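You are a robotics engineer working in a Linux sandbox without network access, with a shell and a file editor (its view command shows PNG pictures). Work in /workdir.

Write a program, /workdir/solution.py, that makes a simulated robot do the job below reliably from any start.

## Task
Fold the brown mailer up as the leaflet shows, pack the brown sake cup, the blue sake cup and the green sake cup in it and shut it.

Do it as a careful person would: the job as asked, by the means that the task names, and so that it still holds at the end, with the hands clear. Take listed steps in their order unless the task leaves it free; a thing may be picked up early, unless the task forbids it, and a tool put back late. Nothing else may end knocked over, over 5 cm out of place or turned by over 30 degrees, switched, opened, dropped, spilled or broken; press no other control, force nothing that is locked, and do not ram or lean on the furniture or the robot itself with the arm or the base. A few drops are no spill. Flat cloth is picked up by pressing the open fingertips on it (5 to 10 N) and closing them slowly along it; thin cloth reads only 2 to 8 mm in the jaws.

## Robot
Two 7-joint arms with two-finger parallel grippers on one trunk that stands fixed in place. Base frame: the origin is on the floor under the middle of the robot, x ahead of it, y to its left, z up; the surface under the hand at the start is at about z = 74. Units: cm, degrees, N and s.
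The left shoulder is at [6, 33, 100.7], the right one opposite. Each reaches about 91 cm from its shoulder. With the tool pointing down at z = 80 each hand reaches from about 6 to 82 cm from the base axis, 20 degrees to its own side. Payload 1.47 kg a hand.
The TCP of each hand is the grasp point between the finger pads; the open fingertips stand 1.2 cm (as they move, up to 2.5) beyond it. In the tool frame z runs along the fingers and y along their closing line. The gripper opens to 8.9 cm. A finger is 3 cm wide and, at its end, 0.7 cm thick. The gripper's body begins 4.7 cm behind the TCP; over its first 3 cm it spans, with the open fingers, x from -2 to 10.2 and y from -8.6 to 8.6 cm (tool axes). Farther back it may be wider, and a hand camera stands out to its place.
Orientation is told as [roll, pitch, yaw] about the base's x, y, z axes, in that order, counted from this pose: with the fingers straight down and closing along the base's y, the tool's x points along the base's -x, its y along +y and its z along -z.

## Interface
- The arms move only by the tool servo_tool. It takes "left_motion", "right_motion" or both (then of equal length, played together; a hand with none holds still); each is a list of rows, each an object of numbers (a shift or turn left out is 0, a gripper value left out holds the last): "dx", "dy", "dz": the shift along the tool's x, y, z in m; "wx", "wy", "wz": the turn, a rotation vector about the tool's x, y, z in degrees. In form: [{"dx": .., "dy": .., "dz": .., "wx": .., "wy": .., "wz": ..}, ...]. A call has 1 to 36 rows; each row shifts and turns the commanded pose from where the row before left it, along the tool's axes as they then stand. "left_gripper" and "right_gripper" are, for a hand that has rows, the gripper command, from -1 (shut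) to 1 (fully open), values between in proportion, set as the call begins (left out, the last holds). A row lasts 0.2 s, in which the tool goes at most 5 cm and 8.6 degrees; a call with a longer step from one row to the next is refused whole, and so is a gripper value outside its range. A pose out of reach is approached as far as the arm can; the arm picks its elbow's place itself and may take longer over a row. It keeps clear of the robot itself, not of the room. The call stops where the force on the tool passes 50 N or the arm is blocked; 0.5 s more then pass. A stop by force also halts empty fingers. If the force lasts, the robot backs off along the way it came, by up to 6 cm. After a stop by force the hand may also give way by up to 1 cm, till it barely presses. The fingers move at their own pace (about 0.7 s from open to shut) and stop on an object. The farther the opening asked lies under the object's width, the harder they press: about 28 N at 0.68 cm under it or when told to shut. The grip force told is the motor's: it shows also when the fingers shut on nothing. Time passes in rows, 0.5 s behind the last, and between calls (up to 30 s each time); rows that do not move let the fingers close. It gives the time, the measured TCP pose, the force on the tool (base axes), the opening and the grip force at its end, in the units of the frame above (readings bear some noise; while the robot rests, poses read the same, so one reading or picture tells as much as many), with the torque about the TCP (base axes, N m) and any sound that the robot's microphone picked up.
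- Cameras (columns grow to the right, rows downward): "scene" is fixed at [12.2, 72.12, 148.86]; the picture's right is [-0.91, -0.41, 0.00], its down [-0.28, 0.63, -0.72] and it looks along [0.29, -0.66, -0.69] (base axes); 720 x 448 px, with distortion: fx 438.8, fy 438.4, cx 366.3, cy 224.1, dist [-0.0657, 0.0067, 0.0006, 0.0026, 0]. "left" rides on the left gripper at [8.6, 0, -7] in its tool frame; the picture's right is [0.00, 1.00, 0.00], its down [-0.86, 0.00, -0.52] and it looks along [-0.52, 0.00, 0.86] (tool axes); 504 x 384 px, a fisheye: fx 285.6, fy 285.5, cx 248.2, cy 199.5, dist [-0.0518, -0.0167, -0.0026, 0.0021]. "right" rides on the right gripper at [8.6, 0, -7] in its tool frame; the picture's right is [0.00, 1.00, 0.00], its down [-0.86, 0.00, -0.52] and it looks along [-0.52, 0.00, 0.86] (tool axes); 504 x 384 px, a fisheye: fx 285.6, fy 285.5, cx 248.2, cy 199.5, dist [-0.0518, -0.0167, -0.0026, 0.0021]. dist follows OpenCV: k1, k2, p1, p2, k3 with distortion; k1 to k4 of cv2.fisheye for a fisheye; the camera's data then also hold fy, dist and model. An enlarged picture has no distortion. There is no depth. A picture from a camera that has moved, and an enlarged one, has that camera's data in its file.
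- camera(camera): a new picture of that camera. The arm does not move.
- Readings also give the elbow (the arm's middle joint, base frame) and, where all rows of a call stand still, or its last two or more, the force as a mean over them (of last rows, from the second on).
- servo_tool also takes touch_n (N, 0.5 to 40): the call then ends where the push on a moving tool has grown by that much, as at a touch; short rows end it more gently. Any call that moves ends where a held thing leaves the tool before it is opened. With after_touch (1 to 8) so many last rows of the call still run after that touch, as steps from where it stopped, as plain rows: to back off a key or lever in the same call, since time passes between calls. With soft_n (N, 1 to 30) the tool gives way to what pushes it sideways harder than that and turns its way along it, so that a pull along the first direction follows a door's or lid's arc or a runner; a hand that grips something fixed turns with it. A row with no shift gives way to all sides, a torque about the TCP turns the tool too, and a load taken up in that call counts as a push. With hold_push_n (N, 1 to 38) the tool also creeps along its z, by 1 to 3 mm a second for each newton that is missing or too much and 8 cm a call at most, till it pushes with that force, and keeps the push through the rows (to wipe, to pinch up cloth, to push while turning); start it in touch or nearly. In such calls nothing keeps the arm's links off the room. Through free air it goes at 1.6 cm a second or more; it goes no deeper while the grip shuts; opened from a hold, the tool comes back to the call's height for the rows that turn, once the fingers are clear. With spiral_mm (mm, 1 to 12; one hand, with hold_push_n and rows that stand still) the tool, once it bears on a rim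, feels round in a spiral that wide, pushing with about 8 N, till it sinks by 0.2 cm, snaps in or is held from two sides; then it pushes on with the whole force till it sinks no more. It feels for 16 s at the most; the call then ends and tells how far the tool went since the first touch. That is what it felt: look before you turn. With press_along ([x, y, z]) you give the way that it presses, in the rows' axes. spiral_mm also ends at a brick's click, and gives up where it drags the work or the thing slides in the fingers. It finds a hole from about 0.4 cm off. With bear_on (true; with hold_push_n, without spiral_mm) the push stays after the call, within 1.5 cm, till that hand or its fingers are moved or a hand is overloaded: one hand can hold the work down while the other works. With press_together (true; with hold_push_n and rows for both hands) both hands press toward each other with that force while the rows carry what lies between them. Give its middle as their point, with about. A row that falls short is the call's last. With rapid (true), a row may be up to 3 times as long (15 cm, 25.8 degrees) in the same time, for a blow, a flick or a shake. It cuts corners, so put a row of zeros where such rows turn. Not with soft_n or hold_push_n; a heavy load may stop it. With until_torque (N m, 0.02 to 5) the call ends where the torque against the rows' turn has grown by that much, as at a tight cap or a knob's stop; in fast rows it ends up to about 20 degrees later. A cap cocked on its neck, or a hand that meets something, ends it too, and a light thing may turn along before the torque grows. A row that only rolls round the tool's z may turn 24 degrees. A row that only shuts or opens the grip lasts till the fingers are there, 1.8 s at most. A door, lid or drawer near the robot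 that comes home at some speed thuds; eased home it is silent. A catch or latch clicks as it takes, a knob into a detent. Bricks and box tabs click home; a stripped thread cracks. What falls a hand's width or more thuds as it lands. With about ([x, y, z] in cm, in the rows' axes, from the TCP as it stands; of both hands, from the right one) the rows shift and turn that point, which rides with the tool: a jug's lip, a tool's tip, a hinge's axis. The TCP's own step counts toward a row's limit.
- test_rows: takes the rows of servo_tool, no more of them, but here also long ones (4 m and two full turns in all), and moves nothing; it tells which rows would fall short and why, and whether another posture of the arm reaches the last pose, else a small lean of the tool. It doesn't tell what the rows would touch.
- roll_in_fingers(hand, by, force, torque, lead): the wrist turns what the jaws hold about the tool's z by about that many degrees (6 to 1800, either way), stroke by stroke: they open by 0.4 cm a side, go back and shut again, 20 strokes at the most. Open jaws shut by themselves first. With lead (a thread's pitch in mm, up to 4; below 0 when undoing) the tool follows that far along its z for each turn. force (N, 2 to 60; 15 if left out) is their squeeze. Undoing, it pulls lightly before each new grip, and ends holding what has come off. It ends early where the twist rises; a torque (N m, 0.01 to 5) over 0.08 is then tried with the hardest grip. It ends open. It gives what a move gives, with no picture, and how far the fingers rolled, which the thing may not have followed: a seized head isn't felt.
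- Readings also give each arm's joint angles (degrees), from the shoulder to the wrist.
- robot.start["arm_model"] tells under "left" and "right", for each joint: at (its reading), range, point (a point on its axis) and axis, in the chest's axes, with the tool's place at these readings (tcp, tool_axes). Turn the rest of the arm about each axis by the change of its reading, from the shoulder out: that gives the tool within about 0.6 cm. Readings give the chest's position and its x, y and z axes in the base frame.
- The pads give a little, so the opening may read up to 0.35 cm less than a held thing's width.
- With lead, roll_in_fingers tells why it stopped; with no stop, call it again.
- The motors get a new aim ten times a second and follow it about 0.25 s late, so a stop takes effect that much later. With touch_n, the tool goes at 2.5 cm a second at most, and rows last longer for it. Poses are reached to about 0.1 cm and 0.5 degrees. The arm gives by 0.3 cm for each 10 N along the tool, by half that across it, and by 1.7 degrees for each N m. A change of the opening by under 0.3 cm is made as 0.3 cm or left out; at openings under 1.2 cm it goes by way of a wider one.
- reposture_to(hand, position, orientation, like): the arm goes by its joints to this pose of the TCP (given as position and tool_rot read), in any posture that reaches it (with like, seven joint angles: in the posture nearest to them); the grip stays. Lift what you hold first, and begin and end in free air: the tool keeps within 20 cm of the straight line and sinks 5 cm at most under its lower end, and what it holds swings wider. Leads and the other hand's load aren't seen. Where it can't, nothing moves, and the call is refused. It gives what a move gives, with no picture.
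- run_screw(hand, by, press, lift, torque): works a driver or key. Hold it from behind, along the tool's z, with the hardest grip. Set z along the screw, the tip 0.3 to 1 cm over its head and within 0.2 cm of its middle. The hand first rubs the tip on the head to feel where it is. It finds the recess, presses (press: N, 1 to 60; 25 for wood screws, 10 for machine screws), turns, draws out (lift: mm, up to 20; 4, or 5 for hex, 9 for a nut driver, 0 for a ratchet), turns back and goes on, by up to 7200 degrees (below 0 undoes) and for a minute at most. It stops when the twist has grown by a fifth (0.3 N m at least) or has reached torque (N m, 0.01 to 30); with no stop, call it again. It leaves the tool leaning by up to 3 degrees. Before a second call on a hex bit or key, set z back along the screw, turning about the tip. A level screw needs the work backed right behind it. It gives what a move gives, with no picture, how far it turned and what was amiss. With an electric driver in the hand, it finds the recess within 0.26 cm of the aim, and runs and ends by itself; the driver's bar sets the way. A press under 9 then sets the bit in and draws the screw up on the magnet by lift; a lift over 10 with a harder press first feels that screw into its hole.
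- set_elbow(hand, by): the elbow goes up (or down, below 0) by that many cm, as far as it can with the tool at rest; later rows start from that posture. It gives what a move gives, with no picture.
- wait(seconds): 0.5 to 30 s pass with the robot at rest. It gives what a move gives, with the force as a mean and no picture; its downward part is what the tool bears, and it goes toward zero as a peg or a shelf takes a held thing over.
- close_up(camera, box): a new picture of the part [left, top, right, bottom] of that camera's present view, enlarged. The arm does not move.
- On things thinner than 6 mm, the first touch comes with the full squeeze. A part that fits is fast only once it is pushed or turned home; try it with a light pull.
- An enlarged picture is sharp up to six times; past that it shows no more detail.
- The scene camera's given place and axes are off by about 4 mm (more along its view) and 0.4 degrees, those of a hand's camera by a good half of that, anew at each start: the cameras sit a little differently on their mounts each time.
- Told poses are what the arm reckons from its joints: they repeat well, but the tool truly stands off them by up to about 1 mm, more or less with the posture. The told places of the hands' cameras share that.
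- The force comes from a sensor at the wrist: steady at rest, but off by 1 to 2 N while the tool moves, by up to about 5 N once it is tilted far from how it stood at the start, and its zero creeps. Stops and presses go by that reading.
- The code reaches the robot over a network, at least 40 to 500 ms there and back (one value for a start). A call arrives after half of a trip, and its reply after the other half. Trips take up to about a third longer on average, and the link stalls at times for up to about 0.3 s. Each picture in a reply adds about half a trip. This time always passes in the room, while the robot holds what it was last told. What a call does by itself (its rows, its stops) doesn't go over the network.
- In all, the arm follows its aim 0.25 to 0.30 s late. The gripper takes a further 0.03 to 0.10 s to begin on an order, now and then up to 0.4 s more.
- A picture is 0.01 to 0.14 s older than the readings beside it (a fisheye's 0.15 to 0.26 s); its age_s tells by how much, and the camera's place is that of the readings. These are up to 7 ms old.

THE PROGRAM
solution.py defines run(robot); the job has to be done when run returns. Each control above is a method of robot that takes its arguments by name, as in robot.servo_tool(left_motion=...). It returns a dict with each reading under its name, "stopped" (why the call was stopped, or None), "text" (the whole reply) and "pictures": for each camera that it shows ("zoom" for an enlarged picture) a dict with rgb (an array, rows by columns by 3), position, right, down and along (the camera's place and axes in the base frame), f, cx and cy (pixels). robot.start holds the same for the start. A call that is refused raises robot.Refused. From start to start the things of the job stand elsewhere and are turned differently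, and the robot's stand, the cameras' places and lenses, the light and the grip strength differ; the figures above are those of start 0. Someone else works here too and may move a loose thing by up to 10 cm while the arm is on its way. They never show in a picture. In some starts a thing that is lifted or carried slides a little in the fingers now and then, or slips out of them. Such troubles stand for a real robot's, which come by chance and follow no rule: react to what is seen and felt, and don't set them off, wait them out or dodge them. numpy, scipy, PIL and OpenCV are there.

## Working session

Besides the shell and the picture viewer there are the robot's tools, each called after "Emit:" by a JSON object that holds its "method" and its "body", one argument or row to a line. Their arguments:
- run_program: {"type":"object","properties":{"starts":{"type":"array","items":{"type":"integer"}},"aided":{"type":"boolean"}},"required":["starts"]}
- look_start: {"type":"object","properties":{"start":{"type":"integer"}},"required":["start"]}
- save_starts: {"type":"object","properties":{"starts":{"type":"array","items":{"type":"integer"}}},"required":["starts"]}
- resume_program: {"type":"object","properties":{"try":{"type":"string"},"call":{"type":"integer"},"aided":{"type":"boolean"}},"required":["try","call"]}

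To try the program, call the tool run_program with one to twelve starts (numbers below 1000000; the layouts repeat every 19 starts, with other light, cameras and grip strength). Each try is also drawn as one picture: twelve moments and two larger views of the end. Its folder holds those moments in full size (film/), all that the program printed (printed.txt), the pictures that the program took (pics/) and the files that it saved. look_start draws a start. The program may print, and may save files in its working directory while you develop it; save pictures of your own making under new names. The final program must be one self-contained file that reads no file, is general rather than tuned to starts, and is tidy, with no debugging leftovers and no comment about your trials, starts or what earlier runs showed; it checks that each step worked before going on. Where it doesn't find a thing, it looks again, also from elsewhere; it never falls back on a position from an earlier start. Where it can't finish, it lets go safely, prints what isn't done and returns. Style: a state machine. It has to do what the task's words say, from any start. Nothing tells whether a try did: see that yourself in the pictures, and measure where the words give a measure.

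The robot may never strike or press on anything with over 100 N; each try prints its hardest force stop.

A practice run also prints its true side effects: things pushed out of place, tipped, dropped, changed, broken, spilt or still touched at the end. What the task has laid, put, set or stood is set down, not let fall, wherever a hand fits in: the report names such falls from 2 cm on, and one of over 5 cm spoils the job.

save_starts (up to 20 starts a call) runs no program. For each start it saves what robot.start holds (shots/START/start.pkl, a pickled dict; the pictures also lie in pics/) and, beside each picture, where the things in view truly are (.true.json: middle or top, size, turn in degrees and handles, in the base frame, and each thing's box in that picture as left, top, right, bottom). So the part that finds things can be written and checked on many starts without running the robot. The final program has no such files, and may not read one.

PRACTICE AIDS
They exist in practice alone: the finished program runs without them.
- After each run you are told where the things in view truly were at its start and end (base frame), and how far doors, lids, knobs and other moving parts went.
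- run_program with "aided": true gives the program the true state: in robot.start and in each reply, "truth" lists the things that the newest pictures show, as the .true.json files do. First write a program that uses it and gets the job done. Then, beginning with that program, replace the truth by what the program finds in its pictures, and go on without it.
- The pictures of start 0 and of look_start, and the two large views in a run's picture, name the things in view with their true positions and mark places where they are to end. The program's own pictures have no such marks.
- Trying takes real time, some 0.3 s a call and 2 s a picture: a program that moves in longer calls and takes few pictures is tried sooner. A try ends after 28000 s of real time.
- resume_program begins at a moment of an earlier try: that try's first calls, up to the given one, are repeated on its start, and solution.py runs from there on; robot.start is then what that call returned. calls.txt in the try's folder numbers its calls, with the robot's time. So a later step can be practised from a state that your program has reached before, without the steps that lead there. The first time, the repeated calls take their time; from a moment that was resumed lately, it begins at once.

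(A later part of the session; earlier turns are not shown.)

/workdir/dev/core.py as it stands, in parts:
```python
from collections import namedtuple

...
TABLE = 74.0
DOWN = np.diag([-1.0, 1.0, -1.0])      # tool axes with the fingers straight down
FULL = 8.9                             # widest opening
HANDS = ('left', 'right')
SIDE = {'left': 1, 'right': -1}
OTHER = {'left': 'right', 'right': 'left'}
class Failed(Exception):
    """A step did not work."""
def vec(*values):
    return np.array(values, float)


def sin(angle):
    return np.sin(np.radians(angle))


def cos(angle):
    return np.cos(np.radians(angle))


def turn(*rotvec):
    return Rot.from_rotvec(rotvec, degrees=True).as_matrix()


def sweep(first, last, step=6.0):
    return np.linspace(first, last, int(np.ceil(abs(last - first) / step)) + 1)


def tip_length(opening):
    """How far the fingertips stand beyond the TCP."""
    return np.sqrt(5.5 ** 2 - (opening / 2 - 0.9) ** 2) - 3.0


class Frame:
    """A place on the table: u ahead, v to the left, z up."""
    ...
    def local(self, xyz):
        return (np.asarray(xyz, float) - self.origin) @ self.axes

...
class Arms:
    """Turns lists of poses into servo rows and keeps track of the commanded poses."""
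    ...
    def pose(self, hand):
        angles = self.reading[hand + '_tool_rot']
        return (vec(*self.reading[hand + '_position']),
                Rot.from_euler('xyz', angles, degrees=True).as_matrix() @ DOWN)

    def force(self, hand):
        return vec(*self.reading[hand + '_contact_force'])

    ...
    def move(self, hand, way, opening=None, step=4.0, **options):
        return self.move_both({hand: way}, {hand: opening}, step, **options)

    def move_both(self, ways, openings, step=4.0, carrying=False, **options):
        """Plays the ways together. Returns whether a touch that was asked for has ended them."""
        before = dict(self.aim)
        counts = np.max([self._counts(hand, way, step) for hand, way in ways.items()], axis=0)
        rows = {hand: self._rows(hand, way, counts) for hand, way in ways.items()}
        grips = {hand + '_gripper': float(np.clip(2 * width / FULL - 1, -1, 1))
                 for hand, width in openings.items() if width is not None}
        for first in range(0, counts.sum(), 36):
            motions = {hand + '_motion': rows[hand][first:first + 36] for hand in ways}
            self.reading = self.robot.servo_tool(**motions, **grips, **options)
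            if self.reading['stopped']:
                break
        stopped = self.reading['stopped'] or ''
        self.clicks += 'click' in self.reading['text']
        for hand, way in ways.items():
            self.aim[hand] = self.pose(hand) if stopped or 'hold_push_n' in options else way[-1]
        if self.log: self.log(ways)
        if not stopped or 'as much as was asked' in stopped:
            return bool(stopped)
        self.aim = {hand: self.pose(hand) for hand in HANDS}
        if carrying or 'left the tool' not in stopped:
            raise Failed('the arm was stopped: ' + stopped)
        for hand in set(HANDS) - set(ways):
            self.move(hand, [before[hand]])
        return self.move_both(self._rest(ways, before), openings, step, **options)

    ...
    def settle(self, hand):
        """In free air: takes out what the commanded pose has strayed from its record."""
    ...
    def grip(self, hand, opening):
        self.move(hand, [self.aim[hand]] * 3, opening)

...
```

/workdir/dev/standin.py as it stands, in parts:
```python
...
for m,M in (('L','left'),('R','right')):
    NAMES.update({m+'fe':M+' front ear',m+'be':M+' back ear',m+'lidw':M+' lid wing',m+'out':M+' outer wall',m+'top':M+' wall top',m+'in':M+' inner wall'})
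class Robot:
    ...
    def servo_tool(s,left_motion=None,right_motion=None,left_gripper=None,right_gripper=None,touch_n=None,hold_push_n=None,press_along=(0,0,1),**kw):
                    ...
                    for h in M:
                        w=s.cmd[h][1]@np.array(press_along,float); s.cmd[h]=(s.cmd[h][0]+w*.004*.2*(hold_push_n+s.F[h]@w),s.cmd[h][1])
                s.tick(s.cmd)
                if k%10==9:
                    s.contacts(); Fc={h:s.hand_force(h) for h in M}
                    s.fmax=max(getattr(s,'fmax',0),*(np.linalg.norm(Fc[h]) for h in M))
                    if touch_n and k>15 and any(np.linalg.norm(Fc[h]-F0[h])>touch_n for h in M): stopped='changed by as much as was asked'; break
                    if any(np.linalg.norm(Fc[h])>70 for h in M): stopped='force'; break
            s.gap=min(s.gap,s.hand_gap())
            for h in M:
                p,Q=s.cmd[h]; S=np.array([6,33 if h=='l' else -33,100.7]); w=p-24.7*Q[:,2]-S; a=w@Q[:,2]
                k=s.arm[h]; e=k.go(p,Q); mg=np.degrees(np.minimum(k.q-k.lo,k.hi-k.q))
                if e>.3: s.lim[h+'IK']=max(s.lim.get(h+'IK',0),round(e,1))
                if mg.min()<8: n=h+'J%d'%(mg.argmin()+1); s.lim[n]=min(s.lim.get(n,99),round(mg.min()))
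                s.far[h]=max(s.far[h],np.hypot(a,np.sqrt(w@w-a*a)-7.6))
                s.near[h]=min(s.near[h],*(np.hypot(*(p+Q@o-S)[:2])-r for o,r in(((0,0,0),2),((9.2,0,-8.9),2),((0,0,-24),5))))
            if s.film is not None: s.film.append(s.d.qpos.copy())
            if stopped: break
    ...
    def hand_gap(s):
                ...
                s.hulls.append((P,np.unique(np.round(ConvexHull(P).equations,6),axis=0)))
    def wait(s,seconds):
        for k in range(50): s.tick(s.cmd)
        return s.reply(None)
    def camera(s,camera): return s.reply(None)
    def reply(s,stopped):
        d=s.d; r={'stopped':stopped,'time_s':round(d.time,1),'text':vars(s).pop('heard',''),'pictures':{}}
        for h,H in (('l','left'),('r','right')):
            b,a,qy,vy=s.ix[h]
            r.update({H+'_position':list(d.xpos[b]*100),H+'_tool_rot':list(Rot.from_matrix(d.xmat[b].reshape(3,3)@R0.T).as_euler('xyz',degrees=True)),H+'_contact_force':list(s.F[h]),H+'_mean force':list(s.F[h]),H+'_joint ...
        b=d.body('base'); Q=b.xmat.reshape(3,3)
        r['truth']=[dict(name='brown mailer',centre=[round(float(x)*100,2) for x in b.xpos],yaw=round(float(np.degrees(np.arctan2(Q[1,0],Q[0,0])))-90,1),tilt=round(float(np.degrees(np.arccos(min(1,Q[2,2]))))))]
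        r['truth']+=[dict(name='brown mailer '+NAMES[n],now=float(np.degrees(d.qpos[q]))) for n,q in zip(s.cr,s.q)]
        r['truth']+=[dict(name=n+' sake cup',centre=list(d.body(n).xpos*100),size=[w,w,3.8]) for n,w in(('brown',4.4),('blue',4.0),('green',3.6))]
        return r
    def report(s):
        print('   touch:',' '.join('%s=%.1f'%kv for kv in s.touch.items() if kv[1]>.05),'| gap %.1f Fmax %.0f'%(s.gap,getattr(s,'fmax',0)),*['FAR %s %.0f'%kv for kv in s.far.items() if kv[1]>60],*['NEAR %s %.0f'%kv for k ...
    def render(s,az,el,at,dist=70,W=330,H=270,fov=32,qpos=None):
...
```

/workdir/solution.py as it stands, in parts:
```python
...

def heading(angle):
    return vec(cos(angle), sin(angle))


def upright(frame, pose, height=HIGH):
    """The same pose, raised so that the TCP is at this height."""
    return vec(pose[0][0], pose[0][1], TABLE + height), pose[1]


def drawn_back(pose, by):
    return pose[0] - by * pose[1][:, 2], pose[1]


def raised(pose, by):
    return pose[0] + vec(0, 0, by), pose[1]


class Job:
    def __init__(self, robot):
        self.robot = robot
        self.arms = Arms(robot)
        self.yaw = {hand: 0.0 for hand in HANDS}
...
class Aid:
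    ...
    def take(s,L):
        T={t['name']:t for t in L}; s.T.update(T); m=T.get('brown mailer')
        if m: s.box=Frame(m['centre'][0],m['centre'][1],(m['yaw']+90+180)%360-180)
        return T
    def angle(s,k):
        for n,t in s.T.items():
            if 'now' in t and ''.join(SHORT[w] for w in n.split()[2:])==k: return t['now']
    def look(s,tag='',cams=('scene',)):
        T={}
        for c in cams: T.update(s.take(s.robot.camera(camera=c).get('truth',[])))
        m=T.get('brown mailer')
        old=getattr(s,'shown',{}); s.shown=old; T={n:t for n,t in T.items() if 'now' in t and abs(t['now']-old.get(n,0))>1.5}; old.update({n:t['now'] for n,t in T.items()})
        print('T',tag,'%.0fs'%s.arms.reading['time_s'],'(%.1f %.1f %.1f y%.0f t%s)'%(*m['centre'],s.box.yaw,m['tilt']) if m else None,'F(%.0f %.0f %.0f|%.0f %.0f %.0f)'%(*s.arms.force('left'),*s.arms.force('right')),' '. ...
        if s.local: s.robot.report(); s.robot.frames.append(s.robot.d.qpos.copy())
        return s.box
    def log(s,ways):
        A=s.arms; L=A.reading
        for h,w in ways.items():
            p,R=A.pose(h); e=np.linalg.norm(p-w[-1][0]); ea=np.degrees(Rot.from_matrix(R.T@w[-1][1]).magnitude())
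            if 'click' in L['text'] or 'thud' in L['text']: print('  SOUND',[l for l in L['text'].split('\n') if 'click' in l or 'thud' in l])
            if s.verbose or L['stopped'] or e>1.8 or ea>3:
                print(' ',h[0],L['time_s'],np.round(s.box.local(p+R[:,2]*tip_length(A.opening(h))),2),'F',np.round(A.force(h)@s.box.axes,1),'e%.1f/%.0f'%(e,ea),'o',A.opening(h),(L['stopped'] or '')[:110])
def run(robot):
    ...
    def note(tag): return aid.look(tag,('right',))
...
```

```bash
cd /workdir && cat > dev/steps.py <<'E'


class Hands:
    """Ways of getting about and of holding the mailer, which the steps of the job share."""

    def __init__(self, robot):
        self.robot = robot
        self.arms = Arms(robot)
        self.box = None
        self.pinching = {}
        self.pressing = {}
        self.note = lambda *a: None

    def travel(self, hand, pose, opening=None, height=HIGH):
        """Goes up, over and down to a pose, turning the wrist the way that its joint allows."""
        here = self.arms.aim[hand]
        top = max(TABLE + height, pose[0][2])
        first, last = vec(*here[0][:2], max(top, here[0][2])), vec(*pose[0][:2], top)
        (yaw0, lean0), (yaw1, lean1) = (yaw_and_lean(hand, axes) for axes in (here[1], pose[1]))
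        length = np.linalg.norm(last - first)
        spin = np.sign(yaw1 - yaw0) * max(0.0, abs(yaw1 - yaw0) - 2.0 * length - 20 - max(0, 45 - abs(yaw1)))
        way = [(first, here[1])]
        way += [(first, turn(*lean0) @ turn(0, 0, yaw) @ DOWN) for yaw in sweep(yaw0, yaw0 + spin, 90)[1:]]
        yaw0 += spin
        parts = 1 + int(abs(yaw1 - yaw0) // 30)
        for share in np.arange(1, parts + 1) / parts:
            axes = turn(*(lean0 + share * (lean1 - lean0))) @ turn(0, 0, yaw0 + share * (yaw1 - yaw0)) @ DOWN
            way.append((first + share * (last - first), axes))
        self.arms.move(hand, way + [pose], opening)
        self.arms.settle(hand)

    def dwell(self, seconds):
        """Holds a fold still, so that the crease takes its set."""
        calls = int(np.ceil(seconds / 30))
        for _ in range(calls):
            self.robot.wait(seconds=seconds / calls)

    def press(self, hand, pose, push):
        """Holds the card down, from a pose that just touches it, with this push (box axes, N)."""
        arms = self.arms
        arms.move(hand, [raised(pose, 1.0)], step=2.0)
        free = arms.force(hand)
        self.pressing[hand] = pose
        arms.move(hand, [raised(pose, -0.35)], step=0.4)
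        for _ in range(4):
            missing = self.box.axes @ vec(*push) + arms.force(hand) - free
            if np.linalg.norm(missing) < 3.0:
                return
            place, axes = arms.aim[hand]
            arms.move(hand, [(place + np.clip(missing / STIFFNESS, -0.6, 0.6), axes)])
        if (arms.force(hand) - free)[2] < 10:
            raise Failed('the holding hand found no support')

    def pinch(self, hand, pose, release):
        """Goes on to the pose and takes a panel between the fingers."""
        if self.arms.move(hand, [pose], step=2.0, touch_n=9.0):
            raise Failed('the fingers met something on their way to the card')
        self.pinching[hand] = release
        self.arms.grip(hand, 0.0)
        if not 0.05 < self.arms.opening(hand) < 0.6:
            raise Failed('the card is not between the fingers')

    def let_go(self, hand):
        if hand in self.pressing:
            pose = self.pressing.pop(hand)
            self.arms.move(hand, [pose, raised(pose, 0.3), drawn_back(pose, 3.0)], step=2.0)
        if hand in self.pinching:
            opening, back = self.pinching.pop(hand)
            self.arms.grip(hand, opening)
            self.arms.move(hand, [(self.arms.aim[hand][0] + shift, self.arms.aim[hand][1]) for shift in back], step=3.0)

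    def front_grip(self, hand, wall=90, box=None, packed=False):
        """The pose that holds the front wall at this angle; in a packed box, above the cups and inside the wing."""
        box, side = box or self.box, SIDE[hand]
        v, z, lean = (2.8, 4.6, 10) if packed else (5, 3.3, 20)
        place, axes = box.pose((-BASE_U, v * side, z), 270 * side, (0, lean * side))
        crease, swing = box.point((-BASE_U, 0, HALF)), turn(*box.axes[:, 1] * (wall - 90))
        return crease + swing @ (place - crease), swing @ axes

    def hold_front(self, hand, packed=False):
        """Takes the front wall between the fingers, which also squares the box."""
        pose = self.front_grip(hand, 85 if packed else 90, packed=packed)
        above = -pose[1][:, 2] * (3.0 if packed else 5.0)
        back = [above, above - self.box.axes[:, 0] * (3.0 if packed else 0.5)]
        self.travel(hand, (pose[0] + back[1], pose[1]), 3.0 if packed else 6.0)
        self.arms.move(hand, [(pose[0] + above, pose[1])])
        self.pinch(hand, pose, (2.4 if packed else 5.0, back))

    def lid_grip(self, hand, wall):
        """The pose that holds the lid, across its wing, with the back wall at this angle."""
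        box, side = self.box, SIDE[hand]
        place, axes = box.pose((BASE_U, 7.5 * side, 12.0), 270 * side, (0, 50 * side))
        crease, swing = box.point((BASE_U, 0, HALF)), turn(*box.axes[:, 1] * (90 - wall))
        return crease + swing @ (place - crease), swing @ axes

    def hold_lid(self, hand, first, last):
        """Takes the lid with the back wall at the first angle and turns the wall to the last."""
        pose = self.lid_grip(hand, first)
        self.travel(hand, drawn_back(pose, 7.5), 7.0)
        self.pinch(hand, pose, (5.0, [-7.0 * pose[1][:, 2]]))
        self.arms.move(hand, [self.lid_grip(hand, wall) for wall in sweep(first, last, 4)])

    def hold_flat(self, hand, pose, opening, push):
        self.travel(hand, raised(pose, 2.0), opening)
        self.press(hand, pose, push)

    def hold_rim(self, hand):
        """Presses on the outer rim of a side wall, clear of the wing's way."""
        side = SIDE[hand]
        pose = self.box.pose((2.5, side * (BASE_V + HALF), WALL + CARD), 270 * side, (0, 24 * side), at=(-0.75, 0, 0))
        self.travel(hand, (pose[0] + self.box.axes @ (0, 4 * side, 1.5), pose[1]), 0.0)
        self.press(hand, pose, (0, 0, -20))

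    def at_edge(self, edge, angle, back=0.0, below=0.0, lean=0.0):
        """The narrow side of the shut fingers on the free edge of a panel that stands at this angle."""
        out, slope = vec(*edge.out, 0), max(angle, 90)
        across, up = edge.length * heading(angle) - below * heading(slope) + (back, 0)
        inward = np.round(self.box.pose((0, 0, 0))[1].T @ self.box.axes @ -out)
        return self.box.pose(vec(*edge.hinge, up) + across * out, 0, lean * out[:2], at=1.5 * inward)

    def lift_edge(self, hand, edge):
        """Raises a panel that lies flat: a fingertip pushes on its free edge and carries it up by friction.
        The first stroke leaves the edge a little above the table, so the second one holds better."""
        arms = self.arms
        outward = self.box.axes @ vec(*edge.out, 0)
        inward = np.round(self.at_edge(edge, 0)[1].T @ -outward).tolist()

        def stroke(first, last, push):
            rises = edge.length * (sin(sweep(first, last, 2.5)) - sin(first))
            arms.move(hand, [raised(arms.aim[hand], rise) for rise in [0, *rises]],
                      hold_push_n=push, press_along=inward)
            return np.linalg.norm(arms.force(hand) - free) > 1.5

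        def follow(first, last, ease):
            shift = arms.aim[hand][0] - self.at_edge(edge, first)[0]
            way = [self.at_edge(edge, a, ease * (a - first) / (last - first)) for a in sweep(first, last, 5)]
            arms.move(hand, [(place + shift, axes) for place, axes in way], step=0.6)

        for attempt, push in enumerate((13, 11, 15, 12, 16, 12)):
            self.travel(hand, raised(self.at_edge(edge, 0, 1.2), 0.6), 0.0, height=3)
            free = arms.force(hand)
            arms.move(hand, [self.at_edge(edge, 0, back, 0.04) for back in (0.8, -0.6)], step=0.3)
            error = (arms.pose(hand)[0] - self.at_edge(edge, 0)[0]) @ outward
            self.box.origin += outward * np.clip(error, -0.4, 0.8)
            done, held = False, stroke(0, 21, push)
            if held and attempt % 2 == 0:
                follow(21, 8, 0.4)
            elif held and stroke(21, 33, 10):
                follow(33, 50, 0.0)
                done = True
            self.note('lift %d %s %s' % (attempt, held, done))
            place, axes = arms.aim[hand]
            arms.move(hand, [(place + outward * ((self.at_edge(edge, 0, 2.0)[0] - place) @ outward), axes)], step=1.0)
            arms.aim[hand] = arms.pose(hand)
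            if done:
                return
        raise Failed('the edge slips off the fingertip')

    def swing(self, edge, angle):
        """The pose that carries a panel at this angle, once its edge is off the table."""
        back = np.interp(angle, (45, 90), (-0.45, 0.0)) + HALF * sin(angle)
        below = np.interp(angle, (45, 75), (0.55, 1.3))
        return self.at_edge(edge, angle, back, below, max(0, angle - 90) / 3)

    def swing_up(self, hand, edge, angle):
        self.travel(hand, self.at_edge(edge, 8, 1.2, 0.55), height=3)
        self.arms.move(hand, [self.swing(edge, a) for a in sweep(8, angle, 5)], step=0.8)


class Steps(Hands):
    """The manoeuvres. Each begins with both hands free and the mailer just seen."""

    def __init__(self, robot):
        super().__init__(robot)
        self.folds = dict.fromkeys(PANELS, 0.0)
        self.locked = set()

    def slide(self, goal):
        if self.folds['back wall'] < 30:
            return self.slide_blank(goal)
        hand, packed = 'left' if 20 < self.folds['right outer wall'] < 80 else 'right', len(self.locked) == 2
        self.hold_front(hand, packed)
        self.arms.move(hand, [self.front_grip(hand, 85 if packed else 90, goal, packed)], step=1.5)
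        self.box = goal

    def slide_blank(self, goal):
        """Slides the flat blank, a fingertip in each notch between ear and wing."""
        def cage(frame, hand, v, z):
            return frame.pose((12.3, SIDE[hand] * v, z), 270 * SIDE[hand], at=(-1.5, 0, 0))

        box, arms = self.box, self.arms
        for hand in HANDS:
            self.travel(hand, cage(box, hand, 12.6, 1.5), 0.0, height=15)
        arms.move_both({hand: [cage(box, hand, 12.6, -0.04)] for hand in HANDS}, {}, step=0.4)
        frames = [Frame(*(box.origin + share * (goal.origin - box.origin))[:2], box.yaw + share * (goal.yaw - box.yaw))
                  for share in np.linspace(0, 1, 7)]
        arms.move_both({hand: [cage(frame, hand, 11.5, -0.04) for frame in frames] for hand in HANDS}, {}, step=0.6)
        arms.move_both({hand: [cage(goal, hand, 12.6, 0.0), cage(goal, hand, 13, 6)] for hand in HANDS}, {}, step=2)
        self.box = goal

    def fold_front_wall(self):
        box, edge = self.box, Edge((-BASE_U, 2.8), (-1, 0), WALL)
        self.travel('right', self.at_edge(edge, 30, 2.5), 0.0)
        self.hold_flat('left', box.pose((2.2, 0, CARD), 180, (30, 0), FULL, (1.5, 0, 0)), FULL, (-6, 0, -25))
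        if self.folds['front wall'] < 18:
            self.lift_edge('right', edge)
        self.swing_up('right', edge, 141)
        self.dwell(45)
        self.note('front peak')
        self.arms.move('right', [self.swing(edge, a) for a in sweep(135, 70, 5)] + [self.at_edge(edge, 60, 2)], step=1.5)
        self.let_go('left')

    def lift_flap(self):
        """Bends the tuck flap up a little, as a handle for the lid and the back wall."""
        box, edge = self.box, Edge((FLAP_U, 1), (1, 0), FLAP)
        self.travel('left', raised(self.at_edge(edge, 0, 1.2), 12), 0.0)
        self.hold_flat('right', box.pose((13.8, -2, CARD), -270, (0, -35), 3.0, (1.5, 0, 0)), 3.0, (6, 0, -25))
        self.lift_edge('left', edge)
        self.swing_up('left', edge, 65)
        self.arms.move('left', [self.swing(edge, 40), self.at_edge(edge, 30, 2.5)], step=2.0)
        self.let_go('right')

    def fold_back_wall(self):
        """Swings lid and back wall up by the tuck flap, then bends the wall past upright."""
        box, arms = self.box, self.arms

        def chain(angle, flap, reach):
            """The point on the outer face of wall, lid and flap this far from the back crease, and its slope."""
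            bends = np.cumsum([angle, min(7.0, angle), flap])
            runs = np.clip([reach, reach - WALL, reach - WALL - LID], 0, [WALL, LID, FLAP])
            slope = bends[runs > 0][-1]
            return runs @ heading(bends).T + HALF * heading(slope - 90), slope

        def hook(angle, flap, back=0.0):
            edge, slope = chain(angle, flap, WALL + LID + FLAP)
            lean = np.interp(angle, (0, 50), (12, 0))
            tip = edge - np.interp(slope, (30, 60), (1.7, 2.4)) * heading(max(slope, 90 - lean))
            return box.pose((BASE_U + tip[0] + back, -4, HALF + tip[1]), 270, (lean, 0), at=(0, -1.4, 0))

        def push(angle, reach, lean):
            tip = chain(angle, 0, reach)[0]
            return box.pose((BASE_U + tip[0], -4, HALF + tip[1]), 180, (lean, 0), at=(-1.5, 0, 0))

        self.hold_flat('right', box.pose((0, -17.6, CARD), -270, (0, -22), 7.4, (1.5, 0, 0)), 7.4, (0, 0, -24))
        if self.folds['back wall'] < 40:
            self.travel('left', hook(0, 25, 1.0), 0.0, height=16)
            way = [hook(0, flap) for flap in (25, 35, 45)]
            way += [hook(a, np.interp(a, (0, 10, 30, 90), (50, 55, 52, 45))) for a in sweep(2, 102, 4)]
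            arms.move('left', way, step=1.5)
            self.dwell(15)
            arms.move('left', [hook(a, 35) for a in sweep(95, 35, 4)] + [hook(35, 35, 3)], step=2.0)
            self.note('back let down')
        self.travel('left', box.pose((23, -4, 9.0), 180, (15, 0), at=(-1.5, 0, 0)), 0.0,
                    height=12 if self.folds['back wall'] < 40 else HIGH)
        swing = [push(a, 13, np.interp(a, (45, 70), (34, 20))) for a in sweep(38, 104, 8)]
        swing += [push(108, 9, 20), push(113, 5.2, 15)]
        arms.move('left', swing, step=2.0)
        arms.move('left', [push(a, 5.2, 10) for a in sweep(118, 141, 4)], step=1.0)
        self.dwell(45)
        self.note('back peak')
        way = [push(a, 5.2, 10) for a in sweep(137, 118, 4)] + swing[-1:-3:-1]
        arms.move('left', way + [push(a, 13, 20) for a in sweep(104, 60, 3)], step=1.0)
        self.let_go('right')

    def fold_ears(self, hand):
        """Pushes both ears of this hand's side round their creases and well past square."""
        side = SIDE[hand]

        def tip(end, lean, inward, v):
            lean = np.interp(inward, (0.4, 2.4), (lean, -6))
            uvz = end * (BASE_U - inward), side * v, 1.9 + max(inward, 0) / 6
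            return self.box.pose(uvz, 90 * side, (end * lean, 54 * side))

        self.hold_front(OTHER[hand])
        for end, lean, height in ((-1, -6, HIGH), (1, 12, 6)):
            self.travel(hand, tip(end, lean, -3.0, 16.5), 0.0, height)
            way = ((-3.0, 12.7), (-1.4, 12.7), (0.4, 12.5), (1.5, 11.8), (2.4, 10.8), (2.8, 9.8), (2.7, 7.4))
            self.arms.move(hand, [tip(end, lean, *point) for point in way], step=0.7)
            self.dwell(8)
            self.arms.move(hand, [tip(end, lean, 2.8, 16.5)], step=2.0)

    def raise_side(self, hand):
        """The holding hand tips the blank, so that a fingertip gets under the side's strip and swings it up."""
        arms, side, holder = self.arms, SIDE[hand], OTHER[hand]

        def tip(angle, radius):
            v, z = radius * heading(angle)
            return self.box.pose((-2.7, side * (BASE_V + v), z), 180, (0, 56 * side))

        self.hold_front(holder)
        self.travel(hand, tip(9.5, 15.5), 0.0, height=20)
        place, axes = self.front_grip(holder)
        roll, pivot = turn(*self.box.axes[:, 0] * 6 * side), self.box.origin
        arms.move(holder, [(pivot + roll @ (place - pivot) + vec(0, 0, 3.6), roll @ axes)], step=0.7)
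        arms.move(hand, [tip(12, 11.8)], step=2.0)
        arms.move(holder, [self.front_grip(holder, 87 if self.locked else 80)], step=0.7)
        way = [tip(a, np.interp(a, (12, 22, 35, 100), (11.8, 11.5, 10.9, 10.2))) for a in sweep(12, 102)]
        arms.move(hand, way, step=1.2)
        self.dwell(15)
        self.note('side up')
        arms.move(hand, [tip(a, 10.3) for a in sweep(96, 40)] + [tip(40, 15)], step=1.5)
        arms.move(holder, [self.front_grip(holder)], step=0.7)

    def roll_side(self, hand):
        """One finger rolls the inner wall down and out, against the other that backs the outer wall.
        For the first side the other hand keeps the back wall square, so that its ear is not in the way."""
        arms, side, holder, first = self.arms, SIDE[hand], OTHER[hand], not self.locked

        def tip(v, z, opening):
            """The inner finger's gripping face at v."""
            u, yaw = np.interp(z, (4, 8), (-0.8, -1.8)), side * np.interp(v, (11, 17), (0, 15))
            lean = np.interp(z, (3, 8), (-10, -24))
            return self.box.pose((u, side * (v + opening / 2), z), yaw, (lean, 0), opening)

        if first:
            self.hold_lid(holder, min(self.folds['back wall'], 83), 83)
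        else:
            self.hold_front(holder)
        clicks = arms.clicks
        self.travel(hand, tip(22.5, 6.5, 0), 0.0)
        arms.move(hand, [tip(*p, 0) for p in ((19.5, 7.0), (16.5, 9.2), (13.3, 10.3), (11.8, 10.4))], step=1.0)
        if first:
            arms.move(holder, [self.lid_grip(holder, wall) for wall in (85, 87.5, 90)])
        arms.move(hand, [tip(*p, 0) for p in ((10.5, 10.5), (8, 9.8), (6.0, 8.3))], step=1.0)
        for opening in (2.1, 4.2, 6.3):
            arms.move(hand, [tip(5.8, 8.3, opening)] * 2, opening)
        arms.move(hand, [tip(5.5, 5.3, 6.3)], step=0.7)
        self.note('roll 1')
        for opening, backing, z in ((5.5, 11.0, 4.8), (4.7, 10.3, 4.1), (3.9, 10.05, 3.4), (3.9, 10.05, 1.5),
                                    (3.0, 10.05, 1.6), (2.3, 10.05, 1.9), (1.6, 10.05, 2.2)):
            arms.move(hand, [tip(backing - opening, z, opening)] * 2, opening, step=0.7)
        for opening in (0.0, 0.8, 1.4, 3.0):
            arms.move(hand, [tip(9.0, 2.3, 0.95)] * 3, opening)
        self.note('roll open')
        arms.move(hand, [tip(9.0, 9.5, 0.95)])
        self.press_wall_top(hand)
        if arms.clicks == clicks:
            raise Failed(f'the {hand} inner wall did not click home')
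        self.locked.add(hand)

    def press_wall_top(self, hand):
        """Pushes the tab of a rolled wall home in its slot."""
        def tip(z):
            return self.box.pose((-0.5, 9.4 * SIDE[hand], z), 0, (-16, 0))

        self.arms.move(hand, [tip(8.5)] * 2, 0.0)
        self.arms.move(hand, [tip(7.2), tip(6.1)], step=0.4)
        self.arms.move(hand, [tip(10)])

    def cup_grip(self, frame, u, v, floor, width):
        """The pose that holds a cup by its upper half, leaning away from the lid."""
        return frame.pose((u - 0.3, v, floor + CUP_HEIGHT - 1.5), 0, (-18, 0), width)

    def pick_cup(self, cup):
        arms = self.arms
        x, y, floor = self.find_cup(cup)
        pose = self.cup_grip(Frame(x, y, -45), 0, 0, floor, cup.width)
        self.travel('right', raised(pose, 3.5), cup.width + 3.0, height=14)
        x, y, floor = self.check_cup(cup, (x, y, floor))
        pose = self.cup_grip(Frame(x, y, -45), 0, 0, floor, cup.width)
        arms.move('right', [raised(pose, 3.5)])
        if arms.move('right', [pose], step=1.5, touch_n=4.0):
            raise Failed(f'the fingers met something on their way to the {cup.name} cup')
        arms.grip('right', 0.0)
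        if abs(arms.opening('right') + 0.1 - cup.width) > 0.35:
            arms.grip('right', cup.width + 3.0)
            raise Failed(f'the {cup.name} cup is not between the fingers')
        arms.move('right', [raised(pose, 1.5)], step=1.0, carrying=True)

    def place_cup(self, cup):
        arms, (u, v) = self.arms, cup.place

        def pose(u, v, floor):
            return self.cup_grip(self.box, u, v, floor, cup.width)

        here = arms.aim['right']
        way = [(vec(*here[0][:2], pose(0, 0, 8.0)[0][2]), here[1]), pose(-1.2, -16, 8.0), pose(-1.2, v, 8.0)]
        arms.move('right', way, step=2.0, carrying=True)
        self.note('over the box')
        arms.move('right', [pose(min(u, 0), v, 4.0), pose(u, v, CARD + 1.0)], step=2.0, carrying=True)
        arms.move('right', [pose(u, v, CARD - 0.5)], step=0.2, touch_n=3.0, carrying=True)
        arms.grip('right', arms.opening('right') + 0.8)
        arms.move('right', [pose(u, v, CARD + 2.0), pose(min(u, 0) - 1, v, 7.0)], step=1.5)
        arms.move('right', [pose(-4, -6, 12.0)])

    def pack(self, cup):
        self.pick_cup(cup)
        self.place_cup(cup)

    def crease_flap(self):
        """Bends the tuck flap down in front of the held lid."""
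        def tip(angle, gap=0.0):
            z, u = 4.2 * heading(-angle) + (HALF + gap) * heading(90 - angle)
            u += BASE_U + 0.7 * np.tanh((90 - angle) / 10)
            return self.box.pose((u, 0, HALF + WALL + LID + z), -270, (np.interp(angle, (100, 150), (0, -18)), 0))

        self.hold_lid('left', 88, 88)
        self.travel('right', tip(15, 1.0), 0.0)
        self.arms.move('right', [tip(a) for a in sweep(20, 150)], step=1.0)
        self.dwell(2)
        self.arms.move('right', [tip(a) for a in sweep(144, 60)], step=2.0)

    def fold_wing(self, hand):
        """Pushes the wing on this hand's side round its crease, then squeezes it toward the lid."""
        arms, side, holder = self.arms, SIDE[hand], OTHER[hand]

        def tip(inward, v, opening=0.0):
            """The front finger's gripping face this far ahead of the lid."""
            return self.box.pose((BASE_U - inward + opening / 2, side * v, 11.5), 90 * side, (0, 58 * side), opening)

        if self.folds[holder + ' wing'] < 30:
            self.hold_lid(holder, 88, 88)
        else:
            self.hold_front(holder, packed=True)
        self.travel(hand, tip(-3.2, 17), 0.0)
        way = ((-3.2, 12.4), (-1.4, 12.4), (0.5, 12.2), (1.8, 11.3), (2.9, 10.2), (3.1, 9.0), (3.1, 7.2))
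        arms.move(hand, [tip(*point) for point in way], step=0.7)
        arms.move(hand, [tip(3.1, 15)], step=2.0)
        arms.move(hand, [tip(2.4, 15, 5.6)] * 3, 5.6)
        arms.move(hand, [tip(2.4, 8.6, 5.6)], step=1.0)
        for point in ((2.4, 8.4, 4.2), (2.4, 8.0, 2.8), (2.4, 6.4, 2.8), (1.7, 6.0, 2.0), (1.0, 6.0, 1.3)):
            arms.move(hand, [tip(*point)] * 2, point[2], step=0.7)
        self.dwell(3)
        for inward, opening in ((2.0, 2.4), (2.8, 4.0)):
            arms.move(hand, [tip(inward, 6.6, opening)] * 2, opening)
        arms.move(hand, [tip(2.8, 15, 4.0)], step=1.5)

    def shut_lid(self):
        """One finger swings the lid down while the other bends the tuck flap in behind the front wall."""
        arms = self.arms

        def along(angle, length):
            """The point on a panel's outer face, from its crease; the angle is counted from upright."""
            return length * heading(90 + angle) + HALF * heading(angle)

        def straddle(lid, lean, opening, reach=7.0):
            u, z = vec(BASE_U, WALL + HALF) + along(lid, reach) - opening / 2 * heading(-lean)
            return self.box.pose((u, -1, z), -90, (lean, 0), opening)

        def tuck(lid, flap):
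            """Puts the front fingertip where the flap has this angle."""
            span = along(lid, 7.0) - LID * heading(90 + lid) - along(lid + flap, 3.8)
            lean, opening = -np.degrees(np.arctan2(span[1], span[0])), np.linalg.norm(span)
            arms.move('right', [straddle(lid, lean, opening)] * 2, opening, step=0.5)

        self.hold_rim('left')
        self.travel('right', straddle(-15, 10, FULL, 8), FULL)
        swing = [straddle(lid, np.interp(lid, (-15, 15, 46), (10, 15, 8)), FULL, np.interp(lid, (0, 15), (8, 7)))
                 for lid in sweep(-15, 46, 4)]
        arms.move('right', swing, step=1.0)
        arms.move('right', [straddle(48, 8, 7.0)] * 2, 7.0)
        for lid, flap in ((48, 62), (48, 76), (48, 89), (48, 101), (49, 112), (56, 112), (63, 112)):
            tuck(lid, flap)
        for opening in (4.5, 6.0):
            arms.move('right', [straddle(65, -10, opening)] * 2, opening)
        self.note('flap in')
        arms.move('right', [straddle(lid, np.interp(lid, (66, 90), (-8, 5)), 6.0) for lid in sweep(66, 91, 3)], step=0.5)
        arms.move('right', [raised(arms.aim['right'], 4)], step=0.7)
        self.press_lid()
        self.let_go('left')

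    def press_lid(self):
        def tip(z):
            return self.box.pose((-3.4, -1, z), -90)

        self.arms.move('right', [tip(10.5)] * 3, 0.0)
        self.arms.move('right', [tip(5.95)], step=0.4)
        self.dwell(5)
        self.note('lid pressed')
        self.arms.move('right', [tip(10)], step=0.4)
E
cat > dev/model.py <<'E'


# The mailer, in its own frame: u toward the lid, v to the left, from the middle of its base.
CARD, HALF = 0.28, 0.14
BASE_U, BASE_V = 5.15, 9.83
WALL, LID, FLAP = 6.3, 9.95, 5.7
FLAP_U = BASE_U + WALL + LID
HIGH = 27.0                            # TCP height that clears the standing lid
STIFFNESS = vec(14, 14, 30)            # of an arm, N/cm

Edge = namedtuple('Edge', 'hinge out length')
Panel = namedtuple('Panel', 'parent hinge axis outline')
Cup = namedtuple('Cup', 'name width place')
CUPS = (Cup('green', 3.6, (2.3, 0.15)), Cup('blue', 4.0, (-1.2, 4.4)), Cup('brown', 4.4, (-1.1, -4.2)))
CUP_HEIGHT = 3.8


def rectangle(u0, u1, v0, v1):
    return [(u0, v0), (u1, v0), (u1, v1), (u0, v1)]


def blank():
    """The panels of the flat blank, each with its crease; parents come first."""
    flap = [(21.41, 8.25), (24.9, 8.25), (26.45, 7.6), (27.1, 6.05)]
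    ear = vec((5.45, 9.5), (11.25, 9.5), (11.15, 11.8), (9.6, 14.25), (5.85, 14.25), (5.45, 13.85))
    wing = vec((11.75, 8.7), (20.8, 8.7), (18.9, 14.1), (15.95, 14.1), (14.36, 13.0), (12.96, 11.7), (11.96, 10.2))
    inner = vec((-4.9, 16.83), (4.9, 16.83), (4.65, 22.95), (-4.65, 22.95))
    panels = {
        'base': Panel(None, (0, 0), (0, 0), rectangle(-BASE_U, BASE_U, -BASE_V, BASE_V)),
        'front wall': Panel('base', (-BASE_U, 0), (0, 1), rectangle(-11.45, -BASE_U, -9.5, 9.5)),
        'back wall': Panel('base', (BASE_U, 0), (0, -1), rectangle(BASE_U, 11.45, -9.5, 9.5)),
        'lid': Panel('back wall', (11.45, 0), (0, -1), rectangle(11.45, FLAP_U, -8.7, 8.7)),
        'flap': Panel('lid', (FLAP_U, 0), (0, -1), flap + [(u, -v) for u, v in flap[::-1]])}
    for hand, s in SIDE.items():
        panels.update({
            f'{hand} front ear': Panel('front wall', (0, s * 9.5), (s, 0), ear * (-1, s)),
            f'{hand} back ear': Panel('back wall', (0, s * 9.5), (s, 0), ear * (1, s)),
            f'{hand} wing': Panel('lid', (0, s * 8.7), (s, 0), wing * (1, s)),
            f'{hand} outer wall': Panel('base', (0, s * BASE_V), (s, 0), rectangle(-5.3, 5.3, s * BASE_V, s * 16.14)),
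            f'{hand} wall top': Panel(f'{hand} outer wall', (0, s * 16.14), (s, 0),
                                      rectangle(-4.95, 4.95, s * 16.14, s * 16.83)),
            f'{hand} inner wall': Panel(f'{hand} wall top', (0, s * 16.83), (s, 0), inner * (1, s))})
    return panels


PANELS = blank()
E
python3 - <<'E'
c=open('/workdir/dev/core.py').read()
c=c.replace('''def tip_length(opening):''','''def heading(angle):
    return vec(cos(angle), sin(angle))


def raised(pose, by):
    return pose[0] + vec(0, 0, by), pose[1]


def drawn_back(pose, by):
    return pose[0] - by * pose[1][:, 2], pose[1]


def yaw_and_lean(hand, axes):
    """Splits a tool's orientation; the yaw is counted within the range of that hand's wrist."""
    lean = Rot.align_vectors([-axes[:, 2]], [[0, 0, 1]])[0]
    flat = lean.as_matrix().T @ axes @ DOWN
    yaw = SIDE[hand] * np.degrees(np.arctan2(flat[1, 0], flat[0, 0]))
    return SIDE[hand] * ((yaw + 40) % 360 - 40), lean.as_rotvec(degrees=True)


def tip_length(opening):''')
open('/workdir/dev/core.py','w').write(c)
E
cat > dev/job.py <<'E'


State = namedtuple('State', 'name place act goal')

FLAT_PLACE, RIGHT_PLACE, LEFT_PLACE, PACK_PLACE = (35, 16), (42, 20), (46, 6), (42, 7)
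TRIES = 3


class Job(Steps):
    """The state machine: look; if the state's goal is met go on, else act and look again."""

    def __init__(self, robot):
        super().__init__(robot)
        self.packed = set()
        self.states = [
            State('fold up the front wall', FLAT_PLACE, self.fold_front_wall, {'front wall': 76}),
            State('lift the tuck flap', FLAT_PLACE, self.lift_flap, {'flap': 17}),
            State('fold up the back wall', FLAT_PLACE, self.fold_back_wall, {'back wall': 66}),
            *[State(f'fold in the {hand} ears', RIGHT_PLACE, partial(self.fold_ears, hand),
                    {f'{hand} front ear': 62, f'{hand} back ear': 62}) for hand in HANDS]]
        for hand, place in (('right', RIGHT_PLACE), ('left', LEFT_PLACE)):
            self.states += [
                State(f'raise the {hand} outer wall', place, partial(self.raise_side, hand), {f'{hand} outer wall': 35}),
                State(f'lock the {hand} inner wall', place, partial(self.roll_side, hand), {f'{hand} outer wall': 83})]
        self.states += [
            *[State(f'pack the {cup.name} cup', PACK_PLACE, partial(self.pack, cup), cup) for cup in CUPS],
            State('fold the tuck flap', PACK_PLACE, self.crease_flap, {'flap': 66}),
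            *[State(f'fold the {hand} wing', PACK_PLACE, partial(self.fold_wing, hand), {f'{hand} wing': 80})
              for hand in ('right', 'left')],
            State('shut the lid', PACK_PLACE, self.shut_lid, {'lid': 85})]

    def run(self):
        index, tries, slides = 0, 0, 0
        self.survey()
        while index < len(self.states):
            state = self.states[index]
            if self.is_met(state.goal):
                index, tries, slides = index + 1, 0, 0
                continue
            if max(tries, slides) == TRIES:
                print('Not done:', '; '.join(state.name for state in self.states[index:]))
                return
            try:
                if self.is_at(state.place):
                    tries += 1
                    state.act()
                else:
                    slides += 1
                    self.slide(Frame(*state.place, 0))
            except Failed as trouble:
                print(f'Trouble with "{state.name}": {trouble}')
            self.survey(state.goal)

    def is_at(self, place):
        return np.linalg.norm(self.box.origin[:2] - place) < 2.5 and abs(self.box.yaw) < 6

    def is_met(self, goal):
        if isinstance(goal, Cup):
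            return goal in self.packed
        return all(self.folds[panel] >= angle for panel, angle in goal.items())

    def viewpoint(self, hand):
        """From where this hand's camera sees the whole mailer from its own side."""
        middle = self.box.point((8 * cos(self.folds['back wall']), 0, 0)) if self.box else vec(42, 14)
        return Frame(*middle[:2], 0).pose((-4, 11.5 * SIDE[hand], 32), 290 * SIDE[hand], (0, 8 * SIDE[hand]), FULL)

    def clear_hands(self):
        for hand in sorted(HANDS, key=lambda hand: hand in self.pinching or hand in self.pressing):
            self.let_go(hand)
            self.travel(hand, self.viewpoint(hand))
        self.arms.move_both({hand: [self.arms.aim[hand]] * 3 for hand in HANDS}, dict.fromkeys(HANDS, FULL))

    def survey(self, goal=()):
        self.clear_hands()
        self.see(goal)
E
sed -i 's/^from collections import namedtuple$/from collections import namedtuple\nfrom functools import partial/' dev/core.py
cat > dev/aid.py <<'E'


import pickle
np.set_printoptions(suppress=True)
def short(n): return ''.join({'left':'L','right':'R','front':'f','back':'b','ear':'e','wall':'','outer':'out','inner':'in','wing':'w'}.get(w,w) for w in n.split())
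def true_folds(T): return {n[13:].replace('lid wing','wing').replace('tuck ',''):t['now'] for n,t in T.items() if 'now' in t}
def true_box(T):
    m=T.get('brown mailer'); return m and Frame(m['centre'][0],m['centre'][1],(m['yaw']+270)%360-180)
def true_cups(L): return {c:vec(*t['centre']) for t in L if 'cup' in t['name'] for c in CUPS if abs(max(t['size'][:2])-c.width)<.15}
class Aided(Job):
    verbose=False; notes=()
    def __init__(s,robot):
        super().__init__(robot); s.local='touch' in vars(robot); s.arms.log=s.log; s.note=s.dev_note; s.saved=[]; s.shown={}; s.cups=true_cups(robot.start.get('truth',[]))
    def snap(s,cams,kind,goal=()):
        R=[s.robot.camera(camera=c) for c in cams]; L=[t for r in R for t in r.get('truth',[])]
        if not s.local:
            s.saved.append(dict(kind=kind,goal=goal if isinstance(goal,dict) else tuple(goal),truth=L,box=s.box and (*s.box.origin[:2],s.box.yaw),folds=dict(s.folds),at=[(c,r['pictures'][c]['position']) for c,r in zip(cams,R)]))
            pickle.dump(s.saved,open('looks.pkl','wb'))
        for c,p in true_cups(L).items():
            if c in s.cups and np.linalg.norm(p-s.cups[c])>.4 and (s.box is None or abs(s.box.local(p)[1])>9): print('  CUP MOVED',c.name,s.cups[c],p,kind)
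            s.cups[c]=p
        return {t['name']:t for t in L}
    def show(s,tag,T):
        b=true_box(T); F={k:v for k,v in true_folds(T).items() if abs(v-s.shown.get(k,0))>2.5}; s.shown.update(F)
        print(tag,'%.0fs'%s.arms.reading['time_s'],b and '(%.1f %.1f %.0f)'%(*b.origin[:2],b.yaw),' '.join('%s=%.0f'%(short(k),v) for k,v in F.items()))
        if s.local: s.robot.report(); s.robot.frames.append(s.robot.d.qpos.copy())
    def dev_note(s,tag):
        if tag.startswith('lift'):
            if tag not in('lift 0 True False','lift 1 True True'): print('  ',tag)
        elif s.notes=='all' or tag in s.notes: s.show(' .'+tag+' F(%.0f %.0f %.0f|%.0f %.0f %.0f)'%(*s.arms.force('left'),*s.arms.force('right')),s.snap(HANDS,tag))
    def see(s,goal):
        T=s.snap(HANDS,'survey',goal); s.box=true_box(T) or s.box; s.folds.update(true_folds(T)); s.show('S',T)
        s.packed={c for c,p in s.cups.items() if np.all(np.abs(s.box.local(p))<(5,9,4))}
    def find_cup(s,cup):
        s.travel('right',Frame(40,-22,0).pose((4,0,24),-30,(12,-6),FULL),FULL); s.snap(['right'],'cups',cup); p=s.cups[cup]; return p[0],p[1],p[2]-TABLE-1.9
    def check_cup(s,cup,place):
        s.snap(['right'],'cup',cup); p=s.cups[cup]; return p[0],p[1],p[2]-TABLE-1.9
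    def log(s,ways):
        A=s.arms; L=A.reading
        for h,w in ways.items():
            p,R=A.pose(h); e=np.linalg.norm(p-w[-1][0]); ea=np.degrees(Rot.from_matrix(R.T@w[-1][1]).magnitude()); st=L['stopped'] or ''
            snd=[l for l in L['text'].split('\n') if 'heard' in l]
            if snd: print('  ',snd[0][-40:])
            if s.verbose or (st and 'was asked' not in st and 'left the tool' not in st) or (e>2.2 and not st) or ea>4:
                print(' ',h[0],L['time_s'],np.round(s.box.local(p+R[:,2]*tip_length(A.opening(h))),1) if s.box else p,'F',np.round(A.force(h)),'e%.1f/%.0f'%(e,ea),'o',A.opening(h),st[:110])
E
cat > mk.sh <<'E'
#!/bin/bash
# builds the dev solution.py from the parts and the run() given on stdin
cd /workdir; cat dev/core.py dev/model.py dev/steps.py dev/job.py dev/aid.py - > solution.py
E
cat > dev/run.py <<'E'
def run(robot):
    j=Aided(robot)
    try: j.run()
    except Failed as e: print('FAILED',e)
E
cat > sim.sh <<'E'
#!/bin/bash
cd /workdir; ./mk.sh < ${2:-dev/run.py}
python3 -c "import sys; sys.path.insert(0,'dev'); import sim; sim.go($1)" 2>&1 | sed -E 's/[lr].pad[pm]\|[A-Za-z]+=([0-9]|[12][0-9])\.[0-9] //g; s/touch: //; s/np.float64//g' | grep -v '^   F'
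E
sed -i 's/^    j=Aided(robot)$/    j=Aided(robot)\n    if j.local: j.states=[s._replace(goal={k:v-10 for k,v in s.goal.items()}) if isinstance(s.goal,dict) else s for s in j.states]/' dev/run.py
time ./sim.sh "ctr=(34,17),yaw=15,views=None" | cut -c1-200
```

```text
S 10s (34.0 17.0 15) 
    | gap 10.0 Fmax 0 
S 26s (35.5 16.4 0) 
   | gap 10.0 Fmax 13 
S 80s (35.5 16.4 0) f=73
   | gap 0.2 Fmax 25 
S 126s (35.5 16.3 0) f=70 flap=26
   | gap 1.6 Fmax 25 FAR l 63 {'lJ7': 3}
S 168s (34.5 16.4 3) b=68
   l.ribm|tuck=3.9 | gap 5.4 Fmax 20 FAR l 61 
S 181s (42.4 19.8 1) f=73 b=56
   r.padp|f=31.7 | gap 10.0 Fmax 9 
S 217s (42.7 19.6 2) Lfe=77 Lbe=69 flap=23 b=61
   l.ribm|Lfe=1.8 l.ribp|Lbe=10.9 | gap 10.0 Fmax 11 
S 252s (43.1 19.8 1) Rfe=77 Rbe=69
   l.padm|f=30.2 r.ribp|Rfe=1.8 r.ribm|Rbe=10.4 | gap 10.0 Fmax 10 
S 283s (43.5 20.0 0) Rout=39
   r.ribm|Rin=1.4 | gap 10.0 Fmax 2 
   heard: click
S 330s (43.0 20.1 0) Rfe=88 f=62 Rbe=89 b=84 Rin=77 Rtop=73 Rout=87
   r.ribp|Rin=2.3 r.linkp|Rin=3.2 r.padp|Rin=35.8 r.padm|Rout=35.1 r.padm|Rtop=32.5 | gap 9.3 Fmax 31 
Trouble with "raise the left outer wall": the fingers met something on their way to the card
S 339s (44.5 20.7 3) b=81 Rin=83
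   r.knucklem|Rin=3.3 | gap 10.0 Fmax 9 
Trouble with "raise the left outer wall": the fingers met something on their way to the card
S 348s (45.9 21.5 6) 
   r.knucklem|Rtop=3.4 | gap 10.0 Fmax 10 
Trouble with "raise the left outer wall": the fingers met something on their way to the card
S 358s (46.9 22.2 8) Lfe=74 f=59 Lbe=66
   r.knucklem|Rin=4.4 | gap 10.0 Fmax 10 
Not done: raise the left outer wall; lock the left inner wall; pack the green cup; pack the blue cup; pack the brown cup; fold the tuck flap; fold the right wing; fold the left wing; shut the lid
real	0m57.733s
user	0m57.386s
sys	0m0.087s
```

```bash
cd /workdir && python3 - <<'E'
s=open('dev/standin.py').read()
s=s.replace('''    def wait(s,seconds):
''','''    def wait(s,seconds):
        th=np.degrees(s.d.qpos[s.q]); s.dmg=np.where((th>s.dmg-22)&(th>95),np.maximum(s.dmg,th+5*np.log(1+seconds)),s.dmg)
''')
s=s.replace("            s.gap=min(s.gap,s.hand_gap())\n","            g=s.hand_gap()\n            if g<s.gap: s.gap=g; s.gapat='t%.0f %s'%(s.d.time,' '.join(h+str(np.round(s.cmd[h][0]-[0,0,74]).astype(int)) for h in 'lr'))\n")
s=s.replace("getattr(s,'fmax',0)),*['FAR","getattr(s,'fmax',0)),s.gapat if s.gap<2.5 else '',*['FAR")
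open('dev/standin.py','w').write(s)
s=open('dev/steps.py').read()
s=s.replace('''        pose = self.front_grip(hand, 85 if packed else 90, packed=packed)
        above''','''        wall = 85 if packed else np.clip(self.folds['front wall'], 60, 90)
        pose = self.front_grip(hand, wall, packed=packed)
        above''')
s=s.replace('''        self.pinch(hand, pose, (2.4 if packed else 5.0, back))
''','''        self.pinch(hand, pose, (2.4 if packed else 5.0, back))
        if not packed:
            self.arms.move(hand, [self.front_grip(hand, angle) for angle in sweep(wall, 90, 3)])
''')
s=s.replace("        self.box = None\n","        self.box = None\n        self.folds = dict.fromkeys(PANELS, 0.0)\n").replace("        super().__init__(robot)\n        self.folds = dict.fromkeys(PANELS, 0.0)\n","        super().__init__(robot)\n")
open('dev/steps.py','w').write(s)
E
time ./sim.sh "ctr=(34,17),yaw=15,views=None" | cut -c1-200
```

```text
S 10s (34.0 17.0 15) 
    | gap 10.0 Fmax 0  
S 26s (35.5 16.4 0) 
   | gap 10.0 Fmax 13  
S 80s (35.5 16.4 0) f=74
   | gap 0.2 Fmax 25 t76 l[39 28 33] r[24 19 33] 
S 126s (35.5 16.3 0) f=71 flap=26
   | gap 1.6 Fmax 25 t114 l[62 17  6] r[50 14  2] FAR l 63 {'lJ7': 3}
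S 168s (34.6 16.4 3) b=68
   l.ribm|tuck=4.0 | gap 5.4 Fmax 20  FAR l 61 
S 183s (42.1 20.0 0) f=74 b=55
   r.padp|f=32.7 | gap 10.0 Fmax 8  {'rIK': (10.9), 'rJ7': 0}
S 221s (42.3 19.9 1) Lfe=79 Lbe=71 flap=23 b=61
   l.ribm|Lfe=1.9 l.ribp|Lbe=11.0 | gap 10.0 Fmax 12  
S 258s (42.5 20.0 0) Rfe=79 Rbe=70
   r.ribp|Rfe=1.9 r.ribm|Rbe=11.5 | gap 10.0 Fmax 11  NEAR l 17 {'lJ4': 3}
S 291s (42.6 20.0 0) Rout=40
   r.ribm|Rin=1.2 | gap 10.0 Fmax 2  NEAR l 17 {'lJ4': 3}
   heard: click
S 337s (42.1 20.1 0) Rfe=89 f=78 Rbe=89 b=79 Rin=74 Rtop=67 Rout=88
   r.ribp|Rin=2.3 r.linkp|Rin=3.1 r.padp|Rin=32.7 r.padm|Rout=31.4 r.padm|Rtop=34.6 | gap 9.3 Fmax 33  
S 354s (46.2 6.0 1) Rin=79
   | gap 10.0 Fmax 2  
S 386s (46.4 6.0 1) f=81 Lbe=75 Lout=40 Rtop=72
   l.ribp|Lin=1.6 | gap 10.0 Fmax 3  
   heard: click
S 431s (46.3 6.0 1) Lfe=89 f=85 Lbe=89 b=85 Lin=90 Ltop=89 Lout=89 Rtop=84
   l.ribm|Lin=2.3 l.linkm|Lin=3.1 l.padm|Lin=37.2 l.padp|Lout=31.4 | gap 3.9 Fmax 26  
S 443s (42.0 7.0 -0) Rin=82
   | gap 7.7 Fmax 1  
S 471s (42.0 7.0 -0) 
   | gap 3.3 Fmax 6  NEAR r 21 
S 498s (42.0 7.0 -0) 
   r.wrist|l.knucklem=63.1 r.linkp|Lin=0.4 r.wrist|l.padm=0.8 | gap 0.2 Fmax 52 t490 l[39 19 33] r[39 11 11] 
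S 525s (42.0 7.0 -0) Ltop=86
   r.linkm|Rin=0.2 | gap 3.3 Fmax 6  
S 550s (41.7 7.2 0) flap=78 Rin=85
   r.ribp|tuck=1.9 | gap 5.5 Fmax 6  
S 588s (41.4 7.5 0) Rw=89 Rtop=87
   r.ribm|Rlidw=2.4 | gap 10.0 Fmax 4  
S 624s (41.3 7.5 0) flap=74 Lw=90
   l.ribp|Llidw=2.8 r.body|tuck=1.5 | gap 7.6 Fmax 7  
  r 661.5 [-3.4 -1.  30.6] F [-1. -0. -0.] e10.7/160 o -0.0 force
FAILED the arm was stopped: force
real	1m47.312s
user	1m45.973s
sys	0m0.075s
```

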